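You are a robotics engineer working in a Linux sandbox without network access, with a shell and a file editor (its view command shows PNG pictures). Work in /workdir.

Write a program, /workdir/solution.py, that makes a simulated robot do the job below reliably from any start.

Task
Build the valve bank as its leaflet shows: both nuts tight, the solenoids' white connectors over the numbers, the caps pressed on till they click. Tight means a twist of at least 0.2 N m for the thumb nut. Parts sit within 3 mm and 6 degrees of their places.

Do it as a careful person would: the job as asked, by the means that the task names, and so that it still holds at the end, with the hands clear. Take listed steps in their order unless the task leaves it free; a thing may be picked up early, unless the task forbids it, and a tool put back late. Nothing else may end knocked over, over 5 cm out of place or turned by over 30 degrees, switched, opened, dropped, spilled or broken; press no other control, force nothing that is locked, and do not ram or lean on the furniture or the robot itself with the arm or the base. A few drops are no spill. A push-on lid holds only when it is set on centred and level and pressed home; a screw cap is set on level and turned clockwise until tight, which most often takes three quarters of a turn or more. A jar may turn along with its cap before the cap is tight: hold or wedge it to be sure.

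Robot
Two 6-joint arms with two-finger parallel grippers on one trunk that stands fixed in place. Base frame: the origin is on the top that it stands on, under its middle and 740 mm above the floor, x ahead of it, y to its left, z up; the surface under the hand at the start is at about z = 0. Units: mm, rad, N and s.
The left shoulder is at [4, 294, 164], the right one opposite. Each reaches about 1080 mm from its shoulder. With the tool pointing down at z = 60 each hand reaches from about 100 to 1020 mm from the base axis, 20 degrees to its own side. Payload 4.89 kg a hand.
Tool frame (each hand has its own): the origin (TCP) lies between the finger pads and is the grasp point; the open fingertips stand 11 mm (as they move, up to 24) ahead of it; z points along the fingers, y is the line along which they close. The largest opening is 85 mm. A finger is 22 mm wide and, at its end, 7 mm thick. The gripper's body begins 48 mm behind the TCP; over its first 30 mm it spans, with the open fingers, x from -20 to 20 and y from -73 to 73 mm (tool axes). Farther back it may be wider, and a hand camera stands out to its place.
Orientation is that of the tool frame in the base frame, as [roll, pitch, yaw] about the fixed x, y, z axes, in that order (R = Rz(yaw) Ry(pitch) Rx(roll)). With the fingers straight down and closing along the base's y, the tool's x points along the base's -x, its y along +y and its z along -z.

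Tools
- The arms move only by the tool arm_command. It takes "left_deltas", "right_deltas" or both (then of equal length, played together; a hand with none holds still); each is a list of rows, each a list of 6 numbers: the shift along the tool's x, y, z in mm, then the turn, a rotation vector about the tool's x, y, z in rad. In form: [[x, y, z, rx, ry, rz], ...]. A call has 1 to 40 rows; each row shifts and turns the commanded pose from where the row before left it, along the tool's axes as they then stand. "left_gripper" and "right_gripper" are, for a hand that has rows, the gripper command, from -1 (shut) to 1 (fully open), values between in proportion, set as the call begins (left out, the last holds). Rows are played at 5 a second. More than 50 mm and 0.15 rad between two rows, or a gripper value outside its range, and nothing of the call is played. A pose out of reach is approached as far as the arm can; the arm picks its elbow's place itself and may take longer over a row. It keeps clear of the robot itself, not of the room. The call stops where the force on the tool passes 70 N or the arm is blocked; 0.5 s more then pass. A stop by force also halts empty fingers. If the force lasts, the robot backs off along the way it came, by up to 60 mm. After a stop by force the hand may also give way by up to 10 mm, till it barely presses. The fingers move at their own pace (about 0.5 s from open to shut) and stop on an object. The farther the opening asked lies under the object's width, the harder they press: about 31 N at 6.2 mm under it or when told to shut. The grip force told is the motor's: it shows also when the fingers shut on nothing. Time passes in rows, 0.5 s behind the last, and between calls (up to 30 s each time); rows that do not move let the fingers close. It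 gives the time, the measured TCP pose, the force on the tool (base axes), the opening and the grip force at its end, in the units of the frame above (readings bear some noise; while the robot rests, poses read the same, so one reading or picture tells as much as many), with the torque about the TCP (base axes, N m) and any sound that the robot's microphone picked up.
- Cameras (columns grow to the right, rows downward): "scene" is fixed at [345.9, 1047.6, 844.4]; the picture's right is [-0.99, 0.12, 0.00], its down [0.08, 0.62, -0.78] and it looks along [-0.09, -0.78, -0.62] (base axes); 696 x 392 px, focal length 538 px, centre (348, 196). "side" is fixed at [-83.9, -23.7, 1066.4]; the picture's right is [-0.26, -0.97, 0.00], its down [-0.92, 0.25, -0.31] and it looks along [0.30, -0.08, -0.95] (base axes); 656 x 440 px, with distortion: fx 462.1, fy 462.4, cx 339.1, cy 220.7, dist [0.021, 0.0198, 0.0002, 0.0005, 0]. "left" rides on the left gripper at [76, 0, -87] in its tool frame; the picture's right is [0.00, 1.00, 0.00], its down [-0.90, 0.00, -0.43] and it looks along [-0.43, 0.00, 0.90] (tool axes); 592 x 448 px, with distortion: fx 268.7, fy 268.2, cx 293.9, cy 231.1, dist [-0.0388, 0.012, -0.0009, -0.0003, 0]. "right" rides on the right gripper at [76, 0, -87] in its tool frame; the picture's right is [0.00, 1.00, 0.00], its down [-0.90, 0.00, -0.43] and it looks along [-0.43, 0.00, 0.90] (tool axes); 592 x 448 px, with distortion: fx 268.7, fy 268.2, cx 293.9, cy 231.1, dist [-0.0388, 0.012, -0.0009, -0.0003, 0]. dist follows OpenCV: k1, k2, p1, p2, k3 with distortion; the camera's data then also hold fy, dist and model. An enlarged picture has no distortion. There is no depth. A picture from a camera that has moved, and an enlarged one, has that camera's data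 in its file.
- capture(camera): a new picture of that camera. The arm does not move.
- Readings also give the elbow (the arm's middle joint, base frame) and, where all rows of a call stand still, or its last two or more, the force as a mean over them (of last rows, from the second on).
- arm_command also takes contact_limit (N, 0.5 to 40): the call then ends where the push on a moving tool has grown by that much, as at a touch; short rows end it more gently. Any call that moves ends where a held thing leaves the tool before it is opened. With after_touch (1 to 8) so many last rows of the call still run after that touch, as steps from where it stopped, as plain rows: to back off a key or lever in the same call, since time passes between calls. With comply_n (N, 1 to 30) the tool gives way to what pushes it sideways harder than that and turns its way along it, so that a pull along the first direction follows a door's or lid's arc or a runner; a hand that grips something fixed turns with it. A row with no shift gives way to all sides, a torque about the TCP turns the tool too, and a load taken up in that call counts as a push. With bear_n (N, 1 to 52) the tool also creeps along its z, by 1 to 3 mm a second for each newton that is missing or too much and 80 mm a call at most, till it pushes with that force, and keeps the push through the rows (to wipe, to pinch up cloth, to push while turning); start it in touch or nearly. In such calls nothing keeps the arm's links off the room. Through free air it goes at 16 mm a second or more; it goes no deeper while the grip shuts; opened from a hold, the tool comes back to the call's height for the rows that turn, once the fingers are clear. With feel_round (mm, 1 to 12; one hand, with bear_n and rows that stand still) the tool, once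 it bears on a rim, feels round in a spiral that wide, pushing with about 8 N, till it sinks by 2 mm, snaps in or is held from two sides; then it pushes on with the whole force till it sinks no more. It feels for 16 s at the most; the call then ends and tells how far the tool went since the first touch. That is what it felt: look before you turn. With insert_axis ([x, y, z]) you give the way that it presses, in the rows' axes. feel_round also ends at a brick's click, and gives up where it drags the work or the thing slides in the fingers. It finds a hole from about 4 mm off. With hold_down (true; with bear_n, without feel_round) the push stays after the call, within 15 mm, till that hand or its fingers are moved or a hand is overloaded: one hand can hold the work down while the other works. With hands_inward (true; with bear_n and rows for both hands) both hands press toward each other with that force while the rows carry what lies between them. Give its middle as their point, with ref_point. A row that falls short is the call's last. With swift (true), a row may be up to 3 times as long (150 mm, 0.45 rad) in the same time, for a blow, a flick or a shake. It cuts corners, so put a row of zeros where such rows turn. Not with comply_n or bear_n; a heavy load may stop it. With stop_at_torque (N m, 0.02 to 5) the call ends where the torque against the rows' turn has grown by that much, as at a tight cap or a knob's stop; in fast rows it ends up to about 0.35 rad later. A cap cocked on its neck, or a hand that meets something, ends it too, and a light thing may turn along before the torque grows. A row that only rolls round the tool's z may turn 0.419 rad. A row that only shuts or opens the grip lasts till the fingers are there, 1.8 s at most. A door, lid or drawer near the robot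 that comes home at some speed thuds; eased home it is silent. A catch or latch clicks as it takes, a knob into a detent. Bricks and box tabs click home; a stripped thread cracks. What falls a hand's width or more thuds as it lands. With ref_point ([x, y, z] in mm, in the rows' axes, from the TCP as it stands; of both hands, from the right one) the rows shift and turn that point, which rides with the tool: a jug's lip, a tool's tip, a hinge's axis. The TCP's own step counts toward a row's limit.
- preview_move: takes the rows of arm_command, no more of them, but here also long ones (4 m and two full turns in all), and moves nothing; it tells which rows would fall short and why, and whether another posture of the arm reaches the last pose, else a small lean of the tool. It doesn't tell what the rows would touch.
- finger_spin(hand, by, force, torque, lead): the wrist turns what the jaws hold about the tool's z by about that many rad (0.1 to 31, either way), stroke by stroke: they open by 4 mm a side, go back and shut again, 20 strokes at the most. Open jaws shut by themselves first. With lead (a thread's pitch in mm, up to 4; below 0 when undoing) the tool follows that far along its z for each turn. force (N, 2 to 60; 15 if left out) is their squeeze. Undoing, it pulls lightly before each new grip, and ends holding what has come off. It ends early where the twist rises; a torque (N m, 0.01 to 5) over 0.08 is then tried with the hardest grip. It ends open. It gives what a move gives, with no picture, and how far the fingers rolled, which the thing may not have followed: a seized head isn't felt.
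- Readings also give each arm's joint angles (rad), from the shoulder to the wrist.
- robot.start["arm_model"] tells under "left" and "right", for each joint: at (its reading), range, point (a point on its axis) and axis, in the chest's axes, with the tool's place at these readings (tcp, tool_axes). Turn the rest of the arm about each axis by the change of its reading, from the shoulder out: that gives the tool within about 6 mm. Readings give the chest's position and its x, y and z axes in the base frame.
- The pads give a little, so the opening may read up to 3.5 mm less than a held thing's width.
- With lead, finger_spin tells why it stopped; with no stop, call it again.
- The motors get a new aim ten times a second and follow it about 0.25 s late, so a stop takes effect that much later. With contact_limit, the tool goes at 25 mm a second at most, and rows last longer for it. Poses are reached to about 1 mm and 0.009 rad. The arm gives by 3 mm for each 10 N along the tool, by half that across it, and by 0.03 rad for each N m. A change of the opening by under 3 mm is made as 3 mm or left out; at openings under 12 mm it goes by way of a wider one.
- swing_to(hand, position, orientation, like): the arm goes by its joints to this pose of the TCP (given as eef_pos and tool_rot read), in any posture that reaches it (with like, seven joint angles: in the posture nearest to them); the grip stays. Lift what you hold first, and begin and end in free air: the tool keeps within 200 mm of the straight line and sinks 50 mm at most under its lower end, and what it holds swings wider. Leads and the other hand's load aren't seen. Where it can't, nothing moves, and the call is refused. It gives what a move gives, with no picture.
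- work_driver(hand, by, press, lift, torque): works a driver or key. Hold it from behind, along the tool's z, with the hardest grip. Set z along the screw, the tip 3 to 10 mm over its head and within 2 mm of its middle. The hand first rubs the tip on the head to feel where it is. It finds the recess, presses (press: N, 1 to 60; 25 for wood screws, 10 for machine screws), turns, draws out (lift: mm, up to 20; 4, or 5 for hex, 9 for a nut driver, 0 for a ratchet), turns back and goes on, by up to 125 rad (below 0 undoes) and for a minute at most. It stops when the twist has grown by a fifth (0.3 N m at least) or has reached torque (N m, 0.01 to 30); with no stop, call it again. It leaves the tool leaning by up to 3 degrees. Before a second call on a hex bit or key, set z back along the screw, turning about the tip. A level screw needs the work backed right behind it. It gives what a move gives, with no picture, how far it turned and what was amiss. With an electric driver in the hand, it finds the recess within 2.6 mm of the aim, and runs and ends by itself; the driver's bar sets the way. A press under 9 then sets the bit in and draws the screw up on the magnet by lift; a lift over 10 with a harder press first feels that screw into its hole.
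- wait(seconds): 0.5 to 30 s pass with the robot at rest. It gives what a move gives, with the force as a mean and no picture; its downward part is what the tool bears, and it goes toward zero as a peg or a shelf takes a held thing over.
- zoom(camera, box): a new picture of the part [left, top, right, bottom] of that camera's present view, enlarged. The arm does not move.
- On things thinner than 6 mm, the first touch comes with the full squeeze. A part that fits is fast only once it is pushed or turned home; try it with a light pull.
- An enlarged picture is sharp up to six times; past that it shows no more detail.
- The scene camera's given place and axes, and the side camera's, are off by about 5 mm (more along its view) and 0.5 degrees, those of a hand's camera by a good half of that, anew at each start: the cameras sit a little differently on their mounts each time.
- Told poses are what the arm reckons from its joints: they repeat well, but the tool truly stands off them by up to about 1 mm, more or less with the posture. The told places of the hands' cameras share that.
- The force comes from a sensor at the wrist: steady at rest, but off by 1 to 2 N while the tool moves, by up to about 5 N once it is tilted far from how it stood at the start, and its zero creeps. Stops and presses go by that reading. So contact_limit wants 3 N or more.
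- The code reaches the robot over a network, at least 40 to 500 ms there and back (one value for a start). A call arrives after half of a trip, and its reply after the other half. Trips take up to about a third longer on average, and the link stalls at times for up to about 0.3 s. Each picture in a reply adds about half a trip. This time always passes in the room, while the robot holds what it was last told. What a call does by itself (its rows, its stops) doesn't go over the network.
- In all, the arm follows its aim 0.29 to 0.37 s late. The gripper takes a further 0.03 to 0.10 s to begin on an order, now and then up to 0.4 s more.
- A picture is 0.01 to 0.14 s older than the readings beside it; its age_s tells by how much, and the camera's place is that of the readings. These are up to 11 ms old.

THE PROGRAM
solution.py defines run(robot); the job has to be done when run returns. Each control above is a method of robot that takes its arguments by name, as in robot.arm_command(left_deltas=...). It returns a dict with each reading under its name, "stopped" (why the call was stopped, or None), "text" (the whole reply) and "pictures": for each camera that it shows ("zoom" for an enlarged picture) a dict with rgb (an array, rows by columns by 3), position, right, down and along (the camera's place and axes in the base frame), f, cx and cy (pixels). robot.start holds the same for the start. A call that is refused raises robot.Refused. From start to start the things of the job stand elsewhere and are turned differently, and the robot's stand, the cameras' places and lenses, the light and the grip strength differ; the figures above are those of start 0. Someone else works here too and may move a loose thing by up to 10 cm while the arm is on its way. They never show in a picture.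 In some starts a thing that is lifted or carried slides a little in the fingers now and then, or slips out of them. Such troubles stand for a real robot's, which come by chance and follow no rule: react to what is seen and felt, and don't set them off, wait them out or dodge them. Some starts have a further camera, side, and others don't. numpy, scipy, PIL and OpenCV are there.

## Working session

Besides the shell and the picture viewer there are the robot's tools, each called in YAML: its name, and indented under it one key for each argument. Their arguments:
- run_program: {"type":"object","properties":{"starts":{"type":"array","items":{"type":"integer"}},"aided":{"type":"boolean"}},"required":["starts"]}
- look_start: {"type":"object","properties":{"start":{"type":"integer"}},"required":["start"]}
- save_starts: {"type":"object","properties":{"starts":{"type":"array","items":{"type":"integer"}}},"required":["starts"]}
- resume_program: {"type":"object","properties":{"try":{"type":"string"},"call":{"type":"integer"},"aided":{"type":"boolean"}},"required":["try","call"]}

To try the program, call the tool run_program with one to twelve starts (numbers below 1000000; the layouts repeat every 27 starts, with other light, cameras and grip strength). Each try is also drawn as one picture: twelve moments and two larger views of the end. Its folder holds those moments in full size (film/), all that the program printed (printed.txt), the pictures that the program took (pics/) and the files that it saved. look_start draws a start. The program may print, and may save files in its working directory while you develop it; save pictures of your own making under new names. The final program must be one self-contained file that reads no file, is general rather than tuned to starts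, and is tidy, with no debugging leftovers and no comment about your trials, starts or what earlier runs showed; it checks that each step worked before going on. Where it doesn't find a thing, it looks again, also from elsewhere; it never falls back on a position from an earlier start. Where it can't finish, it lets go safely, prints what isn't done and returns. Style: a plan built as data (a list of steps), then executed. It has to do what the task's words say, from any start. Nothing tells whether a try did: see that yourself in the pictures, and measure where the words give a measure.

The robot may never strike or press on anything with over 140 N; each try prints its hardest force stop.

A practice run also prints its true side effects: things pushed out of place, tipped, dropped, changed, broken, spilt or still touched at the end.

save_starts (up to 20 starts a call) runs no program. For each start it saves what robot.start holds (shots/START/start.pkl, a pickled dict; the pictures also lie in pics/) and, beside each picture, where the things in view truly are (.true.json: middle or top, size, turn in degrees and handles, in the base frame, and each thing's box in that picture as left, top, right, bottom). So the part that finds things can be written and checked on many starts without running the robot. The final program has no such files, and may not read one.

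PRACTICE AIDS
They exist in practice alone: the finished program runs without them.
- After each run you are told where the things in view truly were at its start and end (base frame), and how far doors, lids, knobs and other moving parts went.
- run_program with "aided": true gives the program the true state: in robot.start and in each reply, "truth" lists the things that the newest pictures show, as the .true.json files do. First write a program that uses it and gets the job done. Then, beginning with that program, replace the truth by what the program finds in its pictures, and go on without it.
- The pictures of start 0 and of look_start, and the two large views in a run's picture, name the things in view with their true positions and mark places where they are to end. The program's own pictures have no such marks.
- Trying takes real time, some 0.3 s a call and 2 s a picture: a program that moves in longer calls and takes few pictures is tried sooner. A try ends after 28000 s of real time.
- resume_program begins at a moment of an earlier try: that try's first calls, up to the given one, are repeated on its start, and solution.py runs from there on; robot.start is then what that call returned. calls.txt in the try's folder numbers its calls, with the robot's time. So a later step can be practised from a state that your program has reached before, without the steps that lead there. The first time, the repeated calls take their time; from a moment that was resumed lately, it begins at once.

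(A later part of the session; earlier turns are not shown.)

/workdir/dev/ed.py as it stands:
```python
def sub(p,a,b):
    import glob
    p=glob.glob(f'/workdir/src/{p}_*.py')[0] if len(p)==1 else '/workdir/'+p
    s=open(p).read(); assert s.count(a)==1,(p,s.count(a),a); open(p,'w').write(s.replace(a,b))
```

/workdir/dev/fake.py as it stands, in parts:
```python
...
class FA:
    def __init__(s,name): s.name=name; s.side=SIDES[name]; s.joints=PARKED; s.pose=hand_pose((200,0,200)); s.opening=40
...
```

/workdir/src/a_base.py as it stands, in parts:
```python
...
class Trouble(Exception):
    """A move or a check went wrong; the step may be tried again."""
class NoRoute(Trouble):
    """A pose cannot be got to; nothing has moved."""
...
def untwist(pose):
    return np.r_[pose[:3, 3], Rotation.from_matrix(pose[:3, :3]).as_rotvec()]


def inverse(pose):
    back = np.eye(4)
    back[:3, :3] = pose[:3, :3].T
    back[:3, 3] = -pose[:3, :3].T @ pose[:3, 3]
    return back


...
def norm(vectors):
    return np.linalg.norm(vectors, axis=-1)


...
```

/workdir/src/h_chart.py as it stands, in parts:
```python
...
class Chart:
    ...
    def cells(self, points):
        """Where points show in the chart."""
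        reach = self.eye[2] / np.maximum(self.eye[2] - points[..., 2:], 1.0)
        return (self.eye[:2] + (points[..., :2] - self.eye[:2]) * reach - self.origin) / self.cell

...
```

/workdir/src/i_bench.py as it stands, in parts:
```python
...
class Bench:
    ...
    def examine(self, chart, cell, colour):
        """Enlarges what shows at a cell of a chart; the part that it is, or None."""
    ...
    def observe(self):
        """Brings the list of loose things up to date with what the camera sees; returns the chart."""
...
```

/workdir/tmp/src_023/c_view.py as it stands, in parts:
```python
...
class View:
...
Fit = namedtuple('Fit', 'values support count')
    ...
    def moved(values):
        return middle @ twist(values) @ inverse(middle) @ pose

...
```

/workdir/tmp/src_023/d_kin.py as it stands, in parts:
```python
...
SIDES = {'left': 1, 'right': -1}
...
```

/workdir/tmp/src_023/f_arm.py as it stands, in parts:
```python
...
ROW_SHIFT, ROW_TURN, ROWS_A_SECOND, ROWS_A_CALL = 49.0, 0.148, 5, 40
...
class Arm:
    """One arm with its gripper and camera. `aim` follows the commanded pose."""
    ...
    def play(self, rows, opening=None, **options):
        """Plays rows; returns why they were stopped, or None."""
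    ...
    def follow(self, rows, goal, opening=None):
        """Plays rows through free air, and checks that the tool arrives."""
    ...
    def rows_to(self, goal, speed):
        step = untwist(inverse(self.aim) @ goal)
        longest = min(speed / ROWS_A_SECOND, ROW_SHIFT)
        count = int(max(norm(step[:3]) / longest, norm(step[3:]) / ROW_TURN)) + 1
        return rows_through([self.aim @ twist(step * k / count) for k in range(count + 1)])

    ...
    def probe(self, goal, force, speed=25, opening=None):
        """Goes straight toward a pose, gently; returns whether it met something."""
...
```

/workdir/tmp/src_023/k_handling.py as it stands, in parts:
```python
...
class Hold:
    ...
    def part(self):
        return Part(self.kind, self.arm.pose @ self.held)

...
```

```bash
cd /workdir; cat src/k_handling.py src/l_job.py dev/hooks.py
```

```text
# ---------------------------------------------------------------- taking and setting down

NEAR_HEIGHT, TOUCH_FORCE, SLACK = 45.0, 5.0, 2.5


class Hold:
    """A part in the fingers. `held` is its pose in the tool's frame."""

    def __init__(self, arm, move, place):
        self.arm, self.move, self.kind = arm, move, move.part.kind
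        centring = shift(y=-(inverse(arm.pose) @ place @ move.grip.pose)[1, 3])
        self.held = centring @ inverse(arm.pose) @ place
        self.frame = apply(inverse(arm.pose), self.part.frame)
        view = self.look()
        place, fit = self.part.refit(view, 2)
        self.held = inverse(arm.pose) @ place
        self.scale = view.scale(self.part.middle)
        _, pixels, normals = outline(view, self.kind.shape, inverse(view.pose) @ place)
        gaps, strengths = nearest_edges(view, pixels, normals, self.scale)
        crosswise = (np.abs(normals[:, 1]) > 0.7) & (strengths > EDGE_CONTRAST) & (np.abs(gaps) < self.scale)
        self.marks = (pixels + gaps[:, None] * normals)[crosswise], normals[crosswise]
        debug('gripped', self, fit, view)

    @property
    def part(self):
        return Part(self.kind, self.arm.pose @ self.held)

    @property
    def grip(self):
        """The grip as it has turned out."""
        return self.move.grip._replace(pose=inverse(self.held))

    def look(self):
        return self.arm.look(apply(self.arm.pose, self.frame))

    def has_slid(self):
        """Whether the part's edges have left the places where they showed when it was gripped."""
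        view = self.look()
        gaps, strengths = nearest_edges(view, *self.marks, 1.5 * self.scale)
        still = (np.abs(gaps) < 0.5 * self.scale) & (strengths > EDGE_CONTRAST / 2)
        debug('gauge', view, still, gaps / self.scale)
        return still.sum() < 0.5 * len(still)


def grips_part(arm, grip):
    return grip.width - 4 < arm.opening < grip.width + 2.5


def approach(bench, kind, seat):
    """Brings the open hand over the part to be moved next; returns the move, as seen from there."""
    for _ in range(5):
        if bench.lacks(kind):
            bench.search([kind])
        move = choose_move(bench, kind, seat)
        if move.arm is not bench.arm:
            bench.swap()
        bench.failed_grips.append(move.place @ move.grip.pose)
        bench.travel(hover(move.place @ move.grip.pose), move.grip.width + FINGER_ROOM)
        part = bench.sight(move.part)
        if part and part.kind is move.part.kind:
            place = min(part.kind.alike(part.pose), key=lambda pose: apart(pose, move.place))
            costs = grip_costs(bench, bench.arm, part.kind, move.grip, [place], part, SLACK)
            if apart(place, move.place) < 15 and np.isfinite(costs[0]):
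                return move._replace(part=part, place=place)
        debug('replan', part and part.middle, move.part.middle)
    raise Trouble(f'no {kind.name} is found where it was seen')


def take(bench, move):
    """Comes down over a part, with a last look on the way, and grips it."""
    arm, grip, part = bench.arm, move.grip, Part(move.part.kind, move.place)
    if arm.probe(part.pose @ grip.pose @ shift(z=-NEAR_HEIGHT), 8):
        raise Trouble(f'something is in the way over the {part.kind.name}')
    view = bench.look(part.frame, but=move.part)
    place, fit = part.refit(view, 3, 6)
    dz = fit.values[2]
    if abs(fit.values[2]) < 2.5:
        place, fit = part.refit(view, 2)
    debug('near', move, place, fit, dz, view)
    bench.loose.remove(move.part)
    if fit.support < 0.55:
        raise Trouble(f'the {part.kind.name} is no longer where it was seen')
    near = place @ grip.pose @ shift(z=-NEAR_HEIGHT)
    arm.glide(near, 50)
    arm.settle(near, within=0.6)
    if arm.probe(arm.aim @ shift(z=NEAR_HEIGHT), TOUCH_FORCE):
        if (inverse(near) @ arm.pose)[2, 3] < NEAR_HEIGHT - 8:
            raise Trouble(f'the fingers came down on something at the {part.kind.name}')
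        arm.withdraw(1.5)
    arm.grip(0)
    if not grips_part(arm, grip):
        raise Trouble(f'the fingers missed the {part.kind.name}')
    bench.hold = Hold(arm, move, place)
    bench.failed_grips.pop()


def lift(bench):
    """Draws the hand back along its fingers, till it is high over the bench."""
    arm = bench.arm
    tips = apply(arm.pose, [0, 0, tip_ahead(arm.opening)])
    lowest = min(tips[2], bench.hold.part.corners[:, 2].min()) if bench.hold else tips[2]
    clear = STEM_TOP + 40 if norm(tips[:2] - bench.manifold[:2, 3]) < 140 else HOVER_HEIGHT
    if lowest < clear - 5:
        arm.withdraw((clear - lowest) / -arm.pose[2, 2])


def let_go(bench):
    bench.arm.grip(bench.hold.grip.width + FINGER_ROOM)
    bench.hold = None


def set_down(bench):
    """Stands the held part on a free spot of the bench."""
    arm, hold = bench.arm, bench.hold
    attitude = UPRIGHT if hold.move.attitude is None else hold.move.attitude
    spots = bench.free_spots(hold.move.part.middle)
    for slack in (0, SLACK):
        crowding, place = onto_spot(bench, arm, hold.kind, hold.grip, attitude, spots, slack)
        if np.isfinite(crowding):
            break
    else:
        raise Trouble(f'there is no room to set the {hold.kind.name} down')
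    tool = place @ hold.grip.pose
    bench.travel(hover(tool))
    hold.has_slid()
    if not arm.probe(shift(z=10) @ tool, 6):
        arm.probe(shift(z=-8) @ tool, 4, speed=15)
    if arm.pose[2, 3] - tool[2, 3] > 12:
        bench.furniture.append((Shape([Rod(25, 0, 20, 'grey')]), shift(*place[:2, 3])))
        raise Trouble(f'something is in the way where the {hold.kind.name} was to stand')
    let_go(bench)
    bench.note(Part(hold.kind, hold.kind.plain(place)))
    lift(bench)


# ---------------------------------------------------------------- fitting parts

# `seat` is the part's place in the manifold's frame. Coming down, it meets the bank at the
# height `entry` and can be lowered to `rest`; from there `finish` takes it on.
Step = namedtuple('Step', 'title kind seat entry rest finish')
ATTEMPTS, DEPTH_TOLERANCE = 8, 3.5
PITCH, ROLL_ROW, ROLL_END, TIGHT = 1.0, 0.41, 2.9, 0.2


def fetch(bench, step):
    """Gets a part into the fingers in a grip that suits its seat, by way of free spots if need be."""
    for _ in range(8):
        move = approach(bench, step.kind, bench.manifold @ step.seat)
        take(bench, move)
        if move.attitude is None:
            return
        lift(bench)
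        set_down(bench)
    raise Trouble(f'no {step.kind.name} can be got into a good grip')


def offer(bench, step):
    """Brings the held part right over its seat."""
    arm, hold = bench.arm, bench.hold
    lift(bench)
    seat = bench.manifold @ step.seat
    crowding, place = onto_seat(bench, arm, step.kind, hold.grip, seat, SLACK)
    if not np.isfinite(crowding):
        raise Trouble(f'there is no room at the seat of the {step.kind.name}')
    over = shift(z=step.entry + 10 - seat[2, 3]) @ inverse(bench.manifold) @ place
    bench.travel(shift(z=STEM_TOP + 30 - step.entry) @ bench.manifold @ over @ inverse(hold.held))
    if arm.probe(bench.manifold @ over @ inverse(hold.held), 8):
        raise Trouble(f'something is in the way over the seat of the {step.kind.name}')
    if hold.has_slid():
        raise Trouble(f'the {step.kind.name} has slid in the fingers')
    view = bench.look(but=MANIFOLD)
    view.screens.append(hold.part.thing)
    manifold, fit = refine([view], MANIFOLD, bench.manifold, (2, 2, 0, 0, 0, 0.01), FINE_REACHES)
    debug('manifold', manifold, fit, view)
    if fit.support < 0.5:
        raise Trouble('the manifold does not show where it should be')
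    bench.manifold = manifold
    tool = manifold @ over @ inverse(hold.held)
    arm.glide(tool, 50)
    arm.settle(tool)


def lower(bench, step):
    """Lowers the held part onto its seat; where it catches, it is eased or felt in."""
    arm, hold = bench.arm, bench.hold

    def left(tool):
        debug('left', (tool @ hold.held)[2, 3] - step.rest)
        return (tool @ hold.held)[2, 3] - step.rest

    arm.probe(shift(z=-left(arm.pose) - DEPTH_TOLERANCE) @ arm.aim, TOUCH_FORCE)
    for options in ({'comply_n': 3}, {'feel_round': 4}, {'comply_n': 3}):
        if left(arm.bear(6 if step.kind is NUT else 10, **options)) < DEPTH_TOLERANCE:
            return
    raise Trouble(f'the {step.kind.name} does not go onto its seat')


def leave(bench, step):
    """Leaves a part that only has to lie on its seat."""
    let_go(bench)


def roll_rows(arm, way, lead=0.0):
    """Rows that roll the hand as far as it goes: clockwise for a way of 1."""
    count = int((ROLL_END + way * arm.side * arm.joints[5]) / ROLL_ROW)
    return [[0, 0, lead * ROLL_ROW / (2 * PI), 0, 0, way * ROLL_ROW]] * count


def start_thread(bench):
    """Turns the held nut onto its thread under a light push, and tries it with a pull."""
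    arm = bench.arm
    axis = shift(*bench.hold.held[:2, 3])
    step = untwist(axis @ twist([0, 0, PITCH * ROW_TURN / (2 * PI), 0, 0, ROW_TURN]) @ inverse(axis))
    count = min(int((ROLL_END + arm.side * arm.joints[5]) / ROW_TURN), ROWS_A_CALL)
    arm.play([step] * count, bear_n=5, stop_at_torque=TIGHT)
    arm.aim = arm.pose
    debug('started')
    if not arm.probe(shift(z=6) @ arm.aim, 9, speed=8):
        raise Trouble('the thumb nut has not caught its thread')
    debug('pulled')


def screw_tight(bench, step):
    """Runs a nut down its thread stroke by stroke, and wrenches it tight."""
    arm, grip = bench.arm, bench.hold.grip
    start_thread(bench)
    depth = (arm.pose @ bench.hold.held)[2, 3] - arm.pose[2, 3]
    let_go(bench)
    stud = (bench.manifold @ step.seat)[:2, 3]
    arm.glide(hand_pose([*stud, step.rest - PITCH - depth], heading(arm.aim) + PI), 50)

    def grips_anew():
        arm.grip(grip.width + FINGER_ROOM)
        rows = roll_rows(arm, -1)
        if rows and arm.play(rows):
            raise Trouble('the hand met something as it rolled back')
        arm.grip(0)
        if not grips_part(arm, grip):
            raise Trouble('the thumb nut is no longer between the fingers')

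    for _ in range(14):
        grips_anew()
        stopped = arm.play(roll_rows(arm, 1, PITCH), stop_at_torque=TIGHT)
        debug('stroke', stopped)
        if stopped:
            grips_anew()
            stopped = arm.play([[0, 0, 0, 0, 0, 0.06]] * 20, stop_at_torque=TIGHT + 0.02)
            debug('check', stopped)
            if stopped and 'torque grew' in stopped:
                arm.play([[0, 0, 0, 0, 0, 0.06]] * 18)
                debug('wrench', None)
                arm.grip(grip.width + FINGER_ROOM)
                debug('opened', None)
                return
    raise Trouble('the thumb nut does not get tight')


def press_on(bench, step):
    """Lets a cap go on its stem, and presses it with the shut fingertips till it clicks."""
    arm = bench.arm
    first = len(arm.heard) - 3
    top = (bench.manifold @ step.seat @ shift(z=17))[:3, 3]
    let_go(bench)
    arm.withdraw(22)
    arm.grip(0)
    over = hand_pose(top + (tip_ahead(0) + 6) * UP, heading(arm.aim) + PI)
    arm.glide(over, 50)
    arm.probe(shift(z=-12) @ arm.aim, TOUCH_FORCE, speed=15)
    for force in (26, 34, 44):
        pose = arm.bear(force)
        debug('press', force, pose[2, 3] - tip_ahead(0))
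        if any('snap' in sound or 'click' in sound for sound in arm.heard[first:]):
            arm.withdraw(10)
            arm.grip(40)
            return
    raise Trouble('the cap does not click')


def confirm(bench, step):
    """Looks whether a part sits on its seat, and lists it as fitted."""
    lift(bench)
    part = Part(step.kind, bench.manifold @ step.seat)
    view = bench.look(part.frame)
    pose, fit = part.refit(view, 0.7, 3)
    debug('confirm', step, pose, fit, view)
    if fit.support < 0.5 or norm(fit.values[:3]) > 3 or abs(fit.values[5]) > 0.06:
        raise Trouble(f'the {step.kind.name} does not sit right')
    bench.fitted.append(part)


def recover(bench):
    """Gets the hand clear after a mishap, and sets down what it still holds."""
    arm = bench.arm
    if bench.hold and not grips_part(arm, bench.hold.grip):
        bench.hold = None
    if not bench.hold and arm.reading('grip_force') > 5:
        arm.grip(arm.opening + FINGER_ROOM)
    lift(bench)
    if bench.hold:
        set_down(bench)


def carry_out(bench, step):
    """Does one step, beginning it anew after a mishap."""
    seat = (bench.manifold @ step.seat)[:3, 3]
    bench.open_seats = [(step.kind, np.r_[seat[:2], z]) for z in (seat[2], step.rest)]
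    for attempt in range(ATTEMPTS):
        try:
            if attempt:
                recover(bench)
            fetch(bench, step)
            offer(bench, step)
            lower(bench, step)
            step.finish(bench, step)
            confirm(bench, step)
            return
        except (Trouble, bench.arm.robot.Refused) as trouble:
            print(f'{step.title}: {trouble}')
    raise Trouble(f'{ATTEMPTS} attempts have failed')


# ---------------------------------------------------------------- the job

def make_plan(solenoids):
    """The leaflet's steps, with the solenoids in the order of the stations."""
    stations = list(enumerate(STATIONS, 1))
    plan = [Step(f'cartridge into bore {n}', CARTRIDGE, shift(x, 0, 22), DECK, 22, leave) for n, x in stations]
    plan += [Step('clamp bar over the stems', BAR, shift(z=BAR_TOP - 8), STEM_TOP, BAR_TOP - 8, leave)]
    plan += [Step(f'thumb nut {n} tight', NUT, shift(x, 0, BAR_TOP), 66, 65.3, screw_tight)
             for n, x in enumerate(STUDS, 1)]
    plan += [Step(f'{kind.name} onto station {n}', kind, shift(x, 0, BAR_TOP), STEM_TOP, BAR_TOP, leave)
             for kind, (n, x) in zip(solenoids, stations)]
    plan += [Step(f'cap onto station {n}', CAP, shift(x, 0, 91), STEM_TOP, 91.7, press_on) for n, x in stations]
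    return plan


def survey(bench):
    """Gets to know the bench; returns the plan."""
    bench.raise_hands()
    bench.find_fixtures()
    bench.swap()
    bench.calibrate()
    plan = make_plan(bench.read_leaflet())
    bench.search(PARTS)
    return plan


def run(robot):
    bench = Bench(robot)
    plan = survey(bench)
    try:
        while plan:
            carry_out(bench, plan[0])
            debug('done', plan[0])
            plan.pop(0)
        bench.swap()
        print('The valve bank is built.')
    except Trouble as trouble:
        print(trouble, len(plan))

# ======== DEV HOOKS (never in the final program)
import pickle, time
np.set_printoptions(suppress=True, precision=2, linewidth=200)
LOG = open('log.txt', 'a', buffering=1)
TRUTH, COUNT, T0 = {}, itertools.count(), time.time()
def log(*a): print(f'{time.time()-T0:5.0f}', *a, file=LOG)
class Spy:
    def __init__(s, robot):
        s.r, s.start, s.Refused, s.n, s.pics = robot, robot.start, robot.Refused, 0, 0
    def __getattr__(s, name):
        def call(**k):
            out = getattr(s.r, name)(**k); s.n += 1; TRUTH['n'] = s.n
            if 'truth' in out and name in ('capture', 'zoom'):
                t = out['truth']; TRUTH['last'] = t['things'] if isinstance(t, dict) else t
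            if out.get('stopped') or out.get('heard'): log(f'  [{s.n}]', (out.get('stopped') or '')[:150], out.get('heard') or '')
            return out
        return call
def dump_view(v):
    return dict(png=cv2.imencode('.png', v.rgb)[1], told=v.told, pose=v.pose, focal=v.focal, centre=v.centre, lens=v.lens,
                screens=[([(type(x).__name__, tuple(x)) for x in sh.solids], p) for sh, p in v.screens])
_identify = identify
def identify(chart, cell, options):
    part = _identify(chart, cell, options); k = next(COUNT)
    pickle.dump(dict(view=dump_view(chart.view), white=chart.white, top=TRUTH['bench'].top, tool=TRUTH['bench'].arm.pose, cell=cell, options=[(x.name, l) for x, l in options], truth=TRUTH.get('last')), open(f'id{k:03d}.pkl', 'wb'))
    log('id', k, options[0][0].colour, chart.point(cell, 12)[:2].round(), '->', part and (part.kind.name, part.middle.round(1), round(float(np.degrees(np.arccos(part.pose[2, 2].clip(-1, 1))))), round(float(np.degrees(heading(part.pose)))), round(float(part.merit), 2)))
    return part
_init = Bench.__init__
def init(self, robot): TRUTH['bench'] = self; _init(self, robot)
_cal = Bench.calibrate
def cal(self, *a):
    r = _cal(self, *a); log('cal', self.arm.name, self.manifold[:2, 3], untwist(self.arm.mount) * [1, 1, 1, 1e3, 1e3, 1e3]); return r
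Bench.calibrate = cal
Bench.__init__ = init

def true_near(point, word):
    T = [t for t in TRUTH.get('last') or [] if word.split()[-1] in t['name'] and (word.split()[-1] != 'solenoid' or t['name'] == word)]
    if not T: return None
    t = min(T, key=lambda t: norm(np.array(t['centre']) - point))
    return f"true {(np.array(t['centre']) - point).round(1)} {t['yaw']} {t['tilt']}"
def state(a):
    return f"tcp {a.pose[:3,3]} F {a.reading('wrist_force')} Tz {a.reading('ft_torque')[2]} w {a.opening} g {a.reading('grip_force')} q5 {a.joints[5]:.2f}"
def keep(tag, view, **more):
    k = next(COUNT); b = TRUTH['bench']
    pickle.dump(dict(view=dump_view(view), tool=b.arm.pose, opening=b.arm.opening, truth=TRUTH.get('last'), held=b.hold and b.hold.held, white=b.chart and b.chart.white, **more), open(f'{tag}{k:03d}.pkl', 'wb'))
    return f'{tag}{k:03d}'
def slide(view, hold):
    arm = hold.arm; pads = shift(z=tip_ahead(hold.grip.width) - 6)
    f = fit_edges([view], hold.kind.shape, lambda v, w: inverse(w.pose) @ arm.pose @ pads @ twist([v[0], 0, v[1], 0, v[2], 0]) @ inverse(pads) @ hold.held, (3, 3, .15), (2, 1.5, 1, .7, .7))
    return f"slide {f.values[:2].round(1)} {np.degrees(f.values[2]):.1f} s {f.support:.2f}"
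def debug(tag, *a):
    b = TRUTH['bench']; arm = b.arm; n = f"[{TRUTH['n']}]"
    if time.time() - T0 > TRUTH.get('cap', 3300): raise SystemExit('dev time cap')
    if tag == 'near':
        move, place, fit, dz, view = a; k = move.part.kind
        log(n, keep(tag, view, kind=k.name, place=place), arm.name, k.name, 'w', move.grip.width, 'lean %.2f' % lean_of(place @ move.grip.pose), 'relay' if move.attitude is not None else '', place[:3, 3].round(1), 'fit', fit.values[[0, 1]].round(1), 's %.2f dz %.1f' % (fit.support, dz), true_near(apply(place, k.shape.middle), k.name))
    elif tag == 'gripped':
        hold, fit, view = a; k = hold.kind
        log(n, keep(tag, view, kind=k.name, place=hold.part.pose, marks=hold.marks), 'w', arm.opening, 'g', arm.reading('grip_force'), 'fit', fit.values[[0, 1]].round(1), 's %.2f' % fit.support, 'off', untwist(hold.held @ hold.move.grip.pose)[:3].round(1), slide(view, hold), true_near(hold.part.middle, k.name))
    elif tag == 'gauge':
        k = b.hold.kind
        log(n, keep(tag, a[0], kind=k.name), 'w', arm.opening, 'still %.2f of %d med %.2f' % (a[1].mean(), len(a[1]), np.median(np.abs(a[2]))), slide(a[0], b.hold), true_near(b.hold.part.middle, k.name))
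    elif tag == 'manifold':
        log(n, keep(tag, a[2], place=a[0]), a[0][:3, 3], a[1].values[[0, 1, 5]], 's %.2f' % a[1].support, a[1].count)
    elif tag == 'left':
        log(n, '   left %.1f' % a[0], state(arm))
    elif tag == 'confirm':
        step, pose, fit, view = a
        log(n, keep(tag, view, kind=step.kind.name, place=b.manifold @ step.seat), fit.values[:3], 'yaw %.1f s %.2f' % (np.degrees(fit.values[5]), fit.support), fit.count, true_near(apply(b.manifold @ step.seat, step.kind.shape.middle), step.kind.name))
    elif tag == 'done':
        log(n, '=== DONE', a[0].title, 't', arm.readings['t'])
    else:
        log(n, '  ', tag, *[str(x)[:40] for x in a], state(arm))
_print = print
def print(*a, **k):
    if k: return _print(*a, **k)
    log('!!!', *a)
    if 'built' in str(a[0]): _print(*a)
_run = run
def run(robot):
    try: _run(Spy(robot))
    except SystemExit: _print('dev time cap')
```

```bash
cd /workdir; cat > tmp/e1.py <<'EOF'
import sys; sys.path.insert(0,'dev')
from ed import sub
sub('a','''class NoRoute(Trouble):
    """A pose cannot be got to; nothing has moved."""
''','''class NoRoute(Trouble):
    """A pose cannot be got to; nothing has moved."""


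class Impasse(Trouble):
    """No way on is in sight, so that many more attempts are of no use."""
''')
sub('c','''    return Fit(values, support, count)



def refine''','''    return Fit(values, support, count)


def refine''')
sub('d','''[55, 0, -114, 9]], float)

''','''[55, 0, -114, 9]], float)
''')
sub('f','''    def follow(self, rows, goal, opening=None):
        """Plays rows through free air, and checks that the tool arrives."""
        for first in range(0, len(rows), ROWS_A_CALL):
            stopped = self.play(rows[first:first + ROWS_A_CALL], opening)
            if stopped:
                raise Trouble(f'the {self.name} arm was stopped: {stopped}')
        off = untwist(inverse(goal) @ self.pose)
        if norm(off[:3]) > 7 or norm(off[3:]) > 0.05:
            raise Trouble(f'the {self.name} arm fell {norm(off[:3]):.0f} mm short')
''','''    def follow(self, rows, goal, opening=None, **options):
        """Plays rows that lead to a goal, and checks that the tool arrives.

        Returns whether it touched something before that, as a `contact_limit` allows it to.
        """
        for first in range(0, len(rows), ROWS_A_CALL):
            stopped = self.play(rows[first:first + ROWS_A_CALL], opening, **options)
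            if stopped and 'as much as was asked' in stopped:
                return True
            if stopped:
                raise Trouble(f'the {self.name} arm was stopped: {stopped}')
        off = untwist(inverse(goal) @ self.pose)
        if norm(off[:3]) > 7 or norm(off[3:]) > 0.05:
            raise Trouble(f'the {self.name} arm fell {norm(off[:3]):.0f} mm short')
        return False
''')
sub('f','''    def probe(self, goal, force, speed=25, opening=None):
        """Goes straight toward a pose, gently; returns whether it met something."""
        rows = self.rows_to(goal, speed)
        for first in range(0, len(rows), ROWS_A_CALL):
            stopped = self.play(rows[first:first + ROWS_A_CALL], opening, contact_limit=force)
            if stopped and 'as much as was asked' not in stopped:
                raise Trouble(f'the {self.name} arm was stopped: {stopped}')
            if stopped:
                return True
        return False
''','''    def probe(self, goal, force, speed=25):
        """Goes straight toward a pose, gently; returns whether it met something."""
        return self.follow(self.rows_to(goal, speed), goal, contact_limit=force)
''')
sub('i','''    def __init__(self, robot):
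        self.arm, self.idle = (Arm(robot, name) for name in SIDES)
''','''    def __init__(self, arm, idle):
        self.arm, self.idle = arm, idle
''')
sub('i','self.manifold = self.leaflet = self.chart = self.hold = None','self.manifold = self.leaflet = self.hold = None')
sub('i','''        self.chart = self.observe()
''','''        chart = self.observe()
''')
sub('i','self.examine(self.chart, self.chart.cells(part.middle), part.kind.colour)','self.examine(chart, chart.cells(part.middle), part.kind.colour)')
sub('j',"raise Trouble(f'no {kind.name} is to be seen')","raise Impasse(f'no {kind.name} is to be seen')")
sub('j',"raise Trouble(f'neither hand can get at a {kind.name}')","raise Impasse(f'neither hand can get at a {kind.name}')")
EOF
python3 tmp/e1.py; cat dev/fake.py dev/env.py tmp/f5.py; grep -n "stopped\|as much" runs/023_start1/log.txt | cut -c1-220 | sort | uniq -c | sort -rn | head; tail -60 runs/023_start1/log.txt | cut -c1-230
```

```text
exec(open('/workdir/dev/sv.py').read())
class FA:
    def __init__(s,name): s.name=name; s.side=SIDES[name]; s.joints=PARKED; s.pose=hand_pose((200,0,200)); s.opening=40
KN={k.name:k for k in KINDS}
def fake(i):
    b=Bench.__new__(Bench); b.arm,b.idle=FA('right'),FA('left'); b.hold=None
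    T=truth(i); Lt=[t for t in T if 'leaflet' in t['name']][0]; L=Lt['centre']
    fx=469 if L[0]>500 else 419; cy=round((L[1]+3)/50)*50-3
    b.manifold=shift(fx-215,cy,0)@turn(z=-PI/2)
    b.leaflet=shift(*L[:2],0)@turn(z=np.radians(Lt['yaw']))@shift(y=-97.5)@LEAFLET_SLOPE
    b.furniture=[(LEAFLET_STAND,b.leaflet),(Shape([box(260,2400,0,135,'any',x=130)]),shift(fx))]
    b.top=np.array([[-45,cy-591],[fx,700.]]); b.bounds=np.array([[-330,cy-591],[fx+260,700.]]); b.floor=100
    b.loose=[]; b.fitted=[]; b.open_seats=[]; b.failures=[]
    for n,c,yaw,tilt in true_parts(i):
        if n in('bar rest','rack'): continue
        k=KN[n]; att=turn(y=1.765) if tilt>50 else UPRIGHT
        P=shift(*c[:2],0)@turn(z=np.radians(yaw))@k.resting(att)
        if k is BAR: P=shift(z=14)@P
        if k is CARTRIDGE and c[2]>42: P=shift(z=6)@P
        b.note(Part(k,P))
    b.note(Part(RACK,shift(fx-142,cy+300)@turn(z=PI/2)))
    return b
SEATS=[(CARTRIDGE,shift(x,0,22)) for x in STATIONS]+[(BAR,shift(z=49.7))]+[(NUT,shift(x,0,57.7)) for x in STUDS]+[(k,shift(x,0,57.7)) for k,x in zip(SOLENOIDS,STATIONS)]+[(CAP,shift(x,0,91)) for x in STATIONS]
def dry(b,seats=SEATS):
    out=[]
    for kind,seat in seats:
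        seat=b.manifold@seat
        for tries in range(6):
            t=time.time()
            try: m=choose_move(b,kind,seat)
            except Trouble as e: out.append(f'FAIL {kind.name}'); break
            if m.arm is not b.arm: b.arm,b.idle=b.idle,b.arm; out.append('|')
            b.loose.remove(m.part)
            if m.goal is None:
                b.fitted.append(Part(kind,seat)); out.append(f'{kind.name[:3]}{m.cost:.0f}'+('' if m.grip.cost<1 else '*')); break
            P=m.goal
            out.append(f'[{m.part.kind.name[:3]} {m.cost:.0f} w{m.grip.width} lean {lean_of(m.place@m.grip.pose):.2f}>{lean_of(P@m.grip.pose):.2f} up {P[2,2]:.1f} {P[:2,3].round()} {time.time()-t:.0f}s]')
            P=m.part.kind.plain(P)
            b.note(Part(m.part.kind,P))
    return out
import sys,glob,json,os
sys.path.insert(0,'/workdir/dev')
from cam import load,rect
from mont import mont
from truth import truth
for f in sorted(glob.glob('/workdir/src/*.py')):
    exec(compile(open(f).read(),f,'exec'))
def draw(view,items,k=2,img=None):
    im=cv2.resize(view.rgb,None,fx=k,fy=k,interpolation=cv2.INTER_CUBIC) if img is None else img
    for shape,pose in items:
        _,px,n=outline(view,shape,inverse(view.pose)@pose)
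        for p in px: cv2.circle(im,tuple(np.round(((p+.5)*k-.5)*8).astype(int)),6,(255,0,255),-1,cv2.LINE_AA,3)
    return im
exec(open('/workdir/dev/fake.py').read())
import time
for i in map(int,sys.argv[1:]):
    b=fake(i); out=dry(b); print(i,' '.join(o if o[0]!='[' else o for o in out),flush=True)
      1 97:  630   [291] stopped in row 4 (left hand): the force on the tool changed by as much as was asked; the commanded pose now lies on the row's line, as far along as th 
      1 94:  607   [287] stopped in row 3 (left hand): the force on the tool changed by as much as was asked; the commanded pose now lies on the row's line, as far along as th 
      1 83:  545 [258]    check stopped in row 2 (right hand): the torqu tcp [254.7  96.8  88.1] F [-0.3, 0.2, 0.0] Tz -0.03 w 24.7 g 23.6 q5 -2.62
      1 82:  545   [258] stopped in row 2 (right hand): the torque grew by the amount asked; the commanded pose is now the measured one 
      1 81:  538 [254]    stroke stopped in row 7 (right hand): the torqu tcp [254.6  96.8  88.2] F [-0.3, 0.1, -0.1] Tz -0.15 w 24.3 g 23.5 q5 -0.58
      1 80:  538   [254] stopped in row 7 (right hand): the torque grew by the amount asked; the commanded pose is now the measured one 
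      1 72:  459   [224] stopped in row 4 (right hand): the force on the tool changed by as much as was asked; the commanded pose now lies on the row's line, as far along as t 
      1 69:  440   [220] stopped in row 3 (right hand): the force on the tool changed by as much as was asked; the commanded pose now lies on the row's line, as far along as t 
      1 59:  388   [192] stopped in row 13 (right hand): the force on the tool changed by as much as was asked; the commanded pose now lies on the row's line, as far along as  
      1 52:  339   [167] stopped in row 5 (right hand): the force on the tool changed by as much as was asked; the commanded pose now lies on the row's line, as far along as t 
  818 id 60 black [ 366. -219.] -> ('black solenoid', array([ 372.4, -221.7,   16. ]), 0, 93, 1.31)
  825 [359] near061 left black solenoid w 46 lean 0.00  [ 366.4 -222.    -0. ] fit [0. 0.] s 0.75 dz -1.6 true [ 0.6 -0.3  0. ] 93.0 0
  837 [364] gripped062 w 46.0 g 23.7 fit [-0.2  0.3] s 0.75 off [ 0.1  0.2 -0.2] slide [-0.7  1.4] 0.9 s 0.89 true [ 0.1 -0.7  0. ] 93.0 0
  861 [369] gauge063 w 46.0 still 0.93 of 81 med 0.10 slide [-0.6  1.5] 0.6 s 0.89 true [-0.   0.2 -0. ] -90.0 0
  863 [370] manifold064 [253.95  -2.13  -0.  ] [0.03 1.15 0.  ] s 0.97 179
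  865 [371]    left 51.2 tcp [248.1  -2.3 140.9] F [0.7, 0.3, -1.1] Tz 0.01 w 46.0 g 24.0 q5 -0.70
  873   [372] stopped in row 11 (left hand): the force on the tool changed by as much as was asked; the commanded pose now lies on the row's line, as far along as t 
  882 [374]    left -0.2 tcp [248.2  -2.7  89.7] F [-0.2, -2.1, 5.8] Tz 0.0 w 46.0 g 23.8 q5 -0.71
  890 [377] confirm065 [ 0.56 -0.56 -1.45] yaw 0.1 s 0.95 155 true [0.1 0.2 0.3] -90.0 0
  890 [377] === DONE black solenoid onto station 2 t 614.5
  899 id 66 green [ 348. -336.] -> ('green solenoid', array([ 344. , -342.4,   16. ]), 0, -1, 1.22)
  907 [383] near067 left green solenoid w 46 lean 0.00  [ 344.1 -336.3    0. ] fit [0.  0.1] s 0.89 dz -1.8 true [-0.1  0.3  0. ] -1.0 0
  916 [387] gripped068 w 46.0 g 23.6 fit [0.4 0.1] s 0.77 off [-0.4  0.1 -0.2] slide [-0.7  1.2] 0.4 s 0.94 true [-0.4 -0.5 -0. ] -1.0 0
  932 [392] gauge069 w 46.0 still 0.99 of 82 med 0.03 slide [-0.6  1.1] 0.6 s 0.92 true [-0.1 -0.1  0.6] -90.0 1
  934 [393] manifold070 [253.92  -2.13  -0.  ] [-0.03  0.   -0.  ] s 1.00 143
  943 [398]    left 51.2 tcp [248.  -54.4 140.9] F [0.9, 0.7, -1.2] Tz 0.0 w 46.0 g 23.7 q5 -0.63
  952   [399] stopped in row 11 (left hand): the force on the tool changed by as much as was asked; the commanded pose now lies on the row's line, as far along as t 
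  961 [401]    left -0.1 tcp [248.4 -54.7  89.9] F [0.6, -2.0, 4.9] Tz 0.01 w 46.0 g 23.9 q5 -0.64
  970 [404] confirm071 [ 0.49 -0.88 -0.81] yaw 0.4 s 0.96 155 true [ 0.1 -0.9  0.3] -90.0 0
  970 [404] === DONE green solenoid onto station 3 t 653.9
  977 id 72 brass [378. -12.] -> ('cap', array([378.3, -13.1,   7.5]), 0, 0, 1.22)
  984 [410] near073 left cap w 19 lean 0.00  [378.4 -13.2  -0. ] fit [ 0.1 -0.2] s 1.00 dz -1.0 true [-0.4 -0.8  0.5] -47.0 0
  993 [414] gripped074 w 18.6 g 22.8 fit [ 0.  -0.1] s 1.00 off [-0.3  0.  -0.1] slide [-1.1  1.6] -0.3 s 1.00 true [-0.2 -0.7  0.5] -47.0 0
 1007 [419] gauge075 w 18.6 still 1.00 of 25 med 0.03 slide [-0.5  0.7] -0.5 s 1.00 true [ 0.1 -0.4  1. ] -47.0 0
 1009 [420] manifold076 [253.61  -2.97  -0.  ] [-0.31 -0.84 -0.  ] s 0.92 181
 1018 [425]    left 17.7 tcp [253.7  48.7 136.5] F [0.9, 1.0, -0.4] Tz -0.01 w 18.6 g 23.6 q5 -0.81
 1023   [426] stopped in row 5 (left hand): the force on the tool changed by as much as was asked; the commanded pose now lies on the row's line, as far along as th 
 1031 [428]    left -0.2 tcp [254.   48.7 118.9] F [0.4, 1.6, 6.1] Tz 0.0 w 18.6 g 24.2 q5 -0.81
 1042   [433] stopped in row 5 (left hand): the force on the tool changed by as much as was asked; the commanded pose now lies on the row's line, as far along as th 
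 1048   [434]  snap
 1051 [435]    press 26 105.8058359867408 tcp [253.8  49.  130.7] F [-0.7, 2.3, 9.6] Tz 0.0 w 0.0 g 14.8 q5 -0.82
 1059 [439] confirm077 [ 0.46 -0.23 -0.12] yaw 0.0 s 0.98 59 true [ 0.3 -0.   0.5] -47.0 0
 1059 [439] === DONE cap onto station 1 t 697.6
 1066 id 78 brass [393. -75.] -> ('cap', array([394.1, -76.1,   7.5]), 0, 0, 1.21)
 1072 [445] near079 left cap w 19 lean 0.00  [393.8 -76.3  -0. ] fit [-0.3 -0.2] s 1.00 dz -1.1 true [ 0.2 -0.7  0.5] -168.0 0
 1081 [450] gripped080 w 18.2 g 24.2 fit [0.1 0.2] s 1.00 off [0.7 0.2 0.5] slide [-0.8  1.1] -0.7 s 0.97 true [0.1 0.1 0.5] -168.0 0
 1095 [455] gauge081 w 18.2 still 0.92 of 25 med 0.01 slide [-0.7  0.9] -0.7 s 1.00 true [-0.2  0.2  1. ] 146.0 0
 1097 [456] manifold082 [253.85  -2.64  -0.  ] [ 0.24  0.33 -0.  ] s 0.95 156
 1106 [461]    left 17.7 tcp [253.2  -3.  137.1] F [0.6, 1.1, 0.3] Tz -0.02 w 18.2 g 24.0 q5 -0.73
 1110   [462] stopped in row 5 (left hand): the force on the tool changed by as much as was asked; the commanded pose now lies on the row's line, as far along as th 
 1119 [464]    left 0.0 tcp [253.9  -3.6 119.8] F [0.4, 1.9, 6.3] Tz -0.01 w 18.2 g 24.4 q5 -0.73
 1123   [465]  snap
 1130   [469] stopped in row 5 (left hand): the force on the tool changed by as much as was asked; the commanded pose now lies on the row's line, as far along as th 
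 1139 [471]    press 26 106.83283839259035 tcp [253.3  -3.2 131.8] F [-0.6, 2.3, 8.9] Tz 0.0 w 0.0 g 14.3 q5 -0.73
 1146 [475] confirm083 [ 0.36 -0.43  0.99] yaw 0.0 s 0.98 59 true [ 0.2 -0.4  1.5] 147.0 0
 1146 [475] === DONE cap onto station 2 t 743.5
 1154 id 84 brass [325. -84.] -> ('cap', array([324.3, -84. ,   7.5]), 0, 0, 1.22)
 1161 [481] near085 left cap w 19 lean 0.00  [324.1 -84.1  -0. ] fit [-0.2 -0.1] s 1.00 dz -1.0 true [-0.1  0.1  0.5] 132.0 0
 1168 [485] gripped086 w 18.6 g 24.2 fit [-0.1 -0. ] s 0.94 off [-0.1  0.  -0.2] slide [-1.   1.3] -0.5 s 0.94 true [ 0.1 -0.3  0.5] 132.0 0
 1179 [490] gauge087 w 18.6 still 1.00 of 23 med 0.02 slide [-1.2  1.8] -0.2 s 1.00 true [-0.3 -0.   0.1] -139.0 0
 1180 [491] manifold088 [254.11  -2.64  -0.  ] [ 0.26 -0.    0.  ] s 0.94 143
 1187 [496]    left 16.2 tcp [253.3 -54.7 134.9] F [0.7, 0.8, 0.1] Tz 0.0 w 18.6 g 24.1 q5 -0.65
 1190   [497] stopped in row 4 (left hand): the force on the tool changed by as much as was asked; the commanded pose now lies on the row's line, as far along as th 
 1196 [499]    left -0.2 tcp [253.9 -55.2 118.8] F [1.0, -0.7, 5.9] Tz 0.0 w 18.6 g 23.6 q5 -0.65
 1198   [500]  snap
 1204   [504] stopped in row 5 (left hand): the force on the tool changed by as much as was asked; the commanded pose now lies on the row's line, as far along as th 
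 1211 [506]    press 26 106.99983503914193 tcp [253.9 -55.1 132. ] F [-0.2, 1.9, 9.0] Tz 0.0 w 0.0 g 14.4 q5 -0.65
 1217 [510] confirm089 [ 0.12 -0.28  1.  ] yaw 0.0 s 0.98 59 true [-0.1 -0.4  1.5] -138.0 0
 1217 [510] === DONE cap onto station 3 t 790.6
 1224 !!! The valve bank is built.
```

```bash
cd /workdir; for r in runs/02[2-6]_start*; do echo $r; grep -E "snap|press |confirm|DONE|left -?[0-9]\.[0-9] " $r/log.txt | awk '/DONE (green|cap)/{f=1} f' | cut -c1-120; done 2>/dev/null | head -150; sed -n 458,475p runs/023_start1/calls.txt | cut -c1-260
```

```text
runs/022_start0
runs/022_start3
runs/022_start5
runs/022_start8
runs/023_start1
  970 [404] === DONE green solenoid onto station 3 t 653.9
 1031 [428]    left -0.2 tcp [254.   48.7 118.9] F [0.4, 1.6, 6.1] Tz 0.0 w 18.6 g 24.2 q5 -0.81
 1048   [434]  snap
 1051 [435]    press 26 105.8058359867408 tcp [253.8  49.  130.7] F [-0.7, 2.3, 9.6] Tz 0.0 w 0.0 g 14.8 q5 -0.82
 1059 [439] confirm077 [ 0.46 -0.23 -0.12] yaw 0.0 s 0.98 59 true [ 0.3 -0.   0.5] -47.0 0
 1059 [439] === DONE cap onto station 1 t 697.6
 1119 [464]    left 0.0 tcp [253.9  -3.6 119.8] F [0.4, 1.9, 6.3] Tz -0.01 w 18.2 g 24.4 q5 -0.73
 1123   [465]  snap
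 1139 [471]    press 26 106.83283839259035 tcp [253.3  -3.2 131.8] F [-0.6, 2.3, 8.9] Tz 0.0 w 0.0 g 14.3 q5 -0.73
 1146 [475] confirm083 [ 0.36 -0.43  0.99] yaw 0.0 s 0.98 59 true [ 0.2 -0.4  1.5] 147.0 0
 1146 [475] === DONE cap onto station 2 t 743.5
 1196 [499]    left -0.2 tcp [253.9 -55.2 118.8] F [1.0, -0.7, 5.9] Tz 0.0 w 18.6 g 23.6 q5 -0.65
 1198   [500]  snap
 1211 [506]    press 26 106.99983503914193 tcp [253.9 -55.1 132. ] F [-0.2, 1.9, 9.0] Tz 0.0 w 0.0 g 14.4 q5 -0.65
 1217 [510] confirm089 [ 0.12 -0.28  1.  ] yaw 0.0 s 0.98 59 true [-0.1 -0.4  1.5] -138.0 0
 1217 [510] === DONE cap onto station 3 t 790.6
runs/023_start11
runs/023_start2
 1196 [436] === DONE green solenoid onto station 3 t 759.1
 1243 [458]    left -0.7 tcp [253.6  48.6 119.4] F [0.0, 0.5, 5.2] Tz -0.02 w 18.8 g 26.0 q5 -0.81
 1246   [459]  snap
 1260 [465]    press 26 107.56885636496885 tcp [253.9  48.6 132.5] F [-1.7, 1.8, 8.4] Tz 0.0 w 0.0 g 16.2 q5 -0.81
 1267 [469] confirm084 [-0.25  0.06  0.43] yaw -0.0 s 0.98 58 true [0.4 0.  1.5] -75.0 0
 1267 [469] === DONE cap onto station 1 t 802.3
 1332 [493]    left -0.5 tcp [254.   -3.6 118.9] F [-1.8, 0.0, 6.1] Tz 0.01 w 18.8 g 25.7 q5 -0.73
 1349   [499]  snap
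 1352 [500]    press 26 106.56284662146997 tcp [254.3  -3.  131.4] F [-0.6, 1.6, 9.7] Tz 0.0 w 0.0 g 15.5 q5 -0.73
 1360 [504] confirm090 [ 0.16 -0.32 -0.04] yaw -0.0 s 0.98 58 true [ 0.4 -0.4  0.5] 152.0 0
 1360 [504] === DONE cap onto station 2 t 847.0
 1421 [526]    left -1.0 tcp [254.2 -54.9 118.6] F [-1.0, -2.4, 4.5] Tz -0.02 w 18.3 g 25.4 q5 -0.65
 1438   [532]  snap
 1442 [533]    press 26 106.87783575142542 tcp [253.6 -55.4 131.8] F [-1.5, 2.3, 10.4] Tz -0.01 w 0.0 g 15.5 q5 -0.65
 1449 [537] confirm096 [-0.01 -0.71  0.35] yaw -0.0 s 0.98 59 true [ 0.3 -1.4  0.5] -147.0 0
 1449 [537] === DONE cap onto station 3 t 890.8
runs/023_start3
runs/023_start4
 1183 [471] === DONE green solenoid onto station 3 t 723.1
 1228 [494]    left -0.5 tcp [254.7  48.5 118.6] F [-0.8, 0.4, 3.5] Tz 0.02 w 18.8 g 24.8 q5 -0.81
 1230   [495]  snap
 1245 [501]    press 26 107.39384989351377 tcp [254.1  49.2 132.4] F [-1.7, 1.2, 6.9] Tz 0.02 w 0.0 g 15.3 q5 -0.81
 1252 [505] confirm093 [ 0.54 -0.09  1.46] yaw -0.0 s 0.97 59 true [-0.2 -0.1  1.5] -160.0 0
 1252 [505] === DONE cap onto station 1 t 763.5
 1306 [527]    left -0.2 tcp [254.2  -2.3 119. ] F [0.3, -1.5, 5.6] Tz 0.01 w 18.3 g 24.8 q5 -0.73
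 1309   [528]  snap
 1325 [534]    press 26 107.68683950208752 tcp [254.   -3.2 132.5] F [-2.5, 1.9, 9.5] Tz 0.01 w 0.0 g 14.7 q5 -0.73
 1331 [538] confirm099 [-0.1   0.07  1.35] yaw 0.0 s 0.97 59 true [-0.2 -0.6  1.5] -169.0 0
 1331 [538] === DONE cap onto station 2 t 801.6
 1394 [563]    left -0.5 tcp [254.4 -54.5 119.1] F [-1.2, -2.9, 6.1] Tz 0.01 w 18.8 g 24.9 q5 -0.66
 1410   [569]  snap
 1413 [570]    press 26 106.4838357318158 tcp [254.3 -55.3 131.4] F [-1.7, 1.6, 10.5] Tz 0.0 w 0.0 g 15.2 q5 -0.65
 1420 [574] confirm105 [ 0.16 -0.08  0.32] yaw 0.0 s 0.97 59 true [-0.4 -0.6  0.5] 19.0 0
 1420 [574] === DONE cap onto station 3 t 845.2
runs/023_start6
 1102 [426] === DONE green solenoid onto station 3 t 692.6
 1156 [451]    left -0.2 tcp [254.  -51.  118.6] F [-1.5, 0.7, 6.1] Tz 0.0 w 18.9 g 36.0 q5 -0.64
 1159   [452]  snap
 1172 [458]    press 26 106.46284031843619 tcp [253.4 -50.6 131.3] F [-1.9, 1.3, 8.8] Tz 0.01 w 0.0 g 25.6 q5 -0.65
 1176 [462] confirm080 [ 0.29 -0.05  0.92] yaw -0.0 s 0.97 59 true [ 1.4 -0.2  1.5] -36.0 0
 1176 [462] === DONE cap onto station 1 t 732.0
 1288 [517]    left -0.2 tcp [ 254.1 -103.3  119. ] F [-1.1, 1.1, 5.4] Tz 0.01 w 18.9 g 35.8 q5 -0.92
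 1299   [522] stopped in row 5 (right hand): the force on the tool changed by as much as was asked; the commanded pose n
 1307 [524]    press 26 107.0778342754278 tcp [ 254.  -102.1  132. ] F [0.0, 1.1, 8.7] Tz 0.0 w 0.0 g 26.3 q5 -0.91
 1313 [528] confirm092 [0.05 0.31 1.78] yaw 0.0 s 0.98 58 true [0.6 0.1 1.5] 55.0 0
 1313 [528] === DONE cap onto station 2 t 816.0
runs/023_start7
 1044 [402] === DONE green solenoid onto station 3 t 664.2
 1105 [428]    left -0.2 tcp [254.1  49.3 118.9] F [-1.4, 0.8, 6.0] Tz -0.02 w 18.9 g 39.3 q5 -0.80
 1108   [429]  snap
 1125 [435]    press 26 106.88084015160767 tcp [254.   49.  131.8] F [-2.1, 1.9, 8.5] Tz -0.01 w 0.0 g 29.6 q5 -0.80
 1131 [439] confirm076 [-0.01 -0.13  1.61] yaw -0.0 s 0.98 59 true [ 0.2 -0.2  1.5] -135.0 0
 1131 [439] === DONE cap onto station 1 t 706.8
 1182 [460]    left -0.5 tcp [253.9  -3.2 118.9] F [-0.2, -0.3, 4.2] Tz 0.0 w 18.9 g 39.9 q5 -0.72
 1195   [466]  snap
 1197 [467]    press 26 105.53584407866258 tcp [254.4  -2.6 130.5] F [-2.4, -1.4, 8.1] Tz -0.01 w 0.0 g 29.3 q5 -0.72
 1202 [471] confirm082 [-0.05 -0.7   1.16] yaw 0.0 s 0.98 59 true [ 0.4 -0.9  0.5] 29.0 0
 1202 [471] === DONE cap onto station 2 t 744.3
 1291   [511]  snap
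 1294 [512]    left -1.2 tcp [253.7 -54.8 118.4] F [-0.9, -3.2, 3.1] Tz -0.03 w 18.9 g 39.6 q5 -0.65
 1314 [519]    press 26 105.55684037404573 tcp [253.7 -54.2 130.5] F [-1.8, 2.7, 10.6] Tz -0.01 w 0.0 g 29.7 q5 -0.65
 1321 [523] confirm092 [-0.06 -0.6   0.89] yaw 0.0 s 0.98 59 true [ 0.3 -0.9  0.5] -90.0 0
 1321 [523] === DONE cap onto station 3 t 812.7
runs/023_start9
 1044 [397] === DONE green solenoid onto station 3 t 677.4
 1107 [418]    left -0.3 tcp [253.8 -52.2 119. ] F [0.1, 0.0, 4.6] Tz 0.0 w 18.2 g 43.0 q5 -0.67
 1110   [419]  snap
 1127 [425]    press 26 106.83283589849755 tcp [254.3 -51.7 131.8] F [-0.5, 1.5, 8.9] Tz -0.01 w 0.0 g 32.8 q5 -0.67
 1135 [429] confirm075 [ 0.15 -0.33  1.79] yaw -0.0 s 0.98 59 true [-0.1  0.   1.5] -104.0 0
 1135 [429] === DONE cap onto station 1 t 724.1
 1188 [453]    left 0.1 tcp [ 254.3 -102.4  119.1] F [-0.8, 0.7, 6.5] Tz 0.01 w 18.9 g 43.1 q5 -0.60
 1203   [459]  snap
 1206 [460]    press 26 105.55683823770461 tcp [ 253.7 -103.2  130.5] F [-1.9, -0.3, 11.1] Tz 0.01 w 0.0 g 33.3 q5 -0.60
 1213 [464] confirm081 [ 0.19 -0.12  0.66] yaw -0.0 s 0.97 59 true [-0.2 -0.5  0.5] -177.0 0
 1213 [464] === DONE cap onto station 2 t 771.6
 1285 [492]    left -0.1 tcp [ 254.5 -155.1  120. ] F [-0.9, -0.1, 6.1] Tz 0.0 w 18.9 g 42.7 q5 -1.06
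 1305   [498]  snap
 1309 [499]    press 26 105.95383430586632 tcp [ 254.9 -155.3  130.8] F [-2.5, -1.0, 8.5] Tz 0.01 w 0.0 g 32.5 q5 -1.06
 1317 [503] confirm087 [ 0.1  -0.39  0.19] yaw 0.0 s 1.00 58 true [-0.8 -0.1  0.5] 106.0 0
 1317 [503] === DONE cap onto station 3 t 831.3
runs/024_start6
runs/025_start11
runs/025_start3
runs/026_start7
458 722.0 s arm_command
459 723.1 s arm_command
460 724.1 s arm_command
461 725.1 s arm_command
462 727.1 s arm_command
463 729.0 s arm_command
464 730.0 s arm_command
465 731.7 s arm_command
466 732.9 s arm_command
467 734.1 s arm_command
468 735.2 s arm_command
469 736.9 s arm_command
470 738.8 s arm_command
471 739.8 s arm_command
472 740.8 s arm_command
473 742.2 s arm_command
474 743.5 s arm_command
475 743.7 s zoom
```

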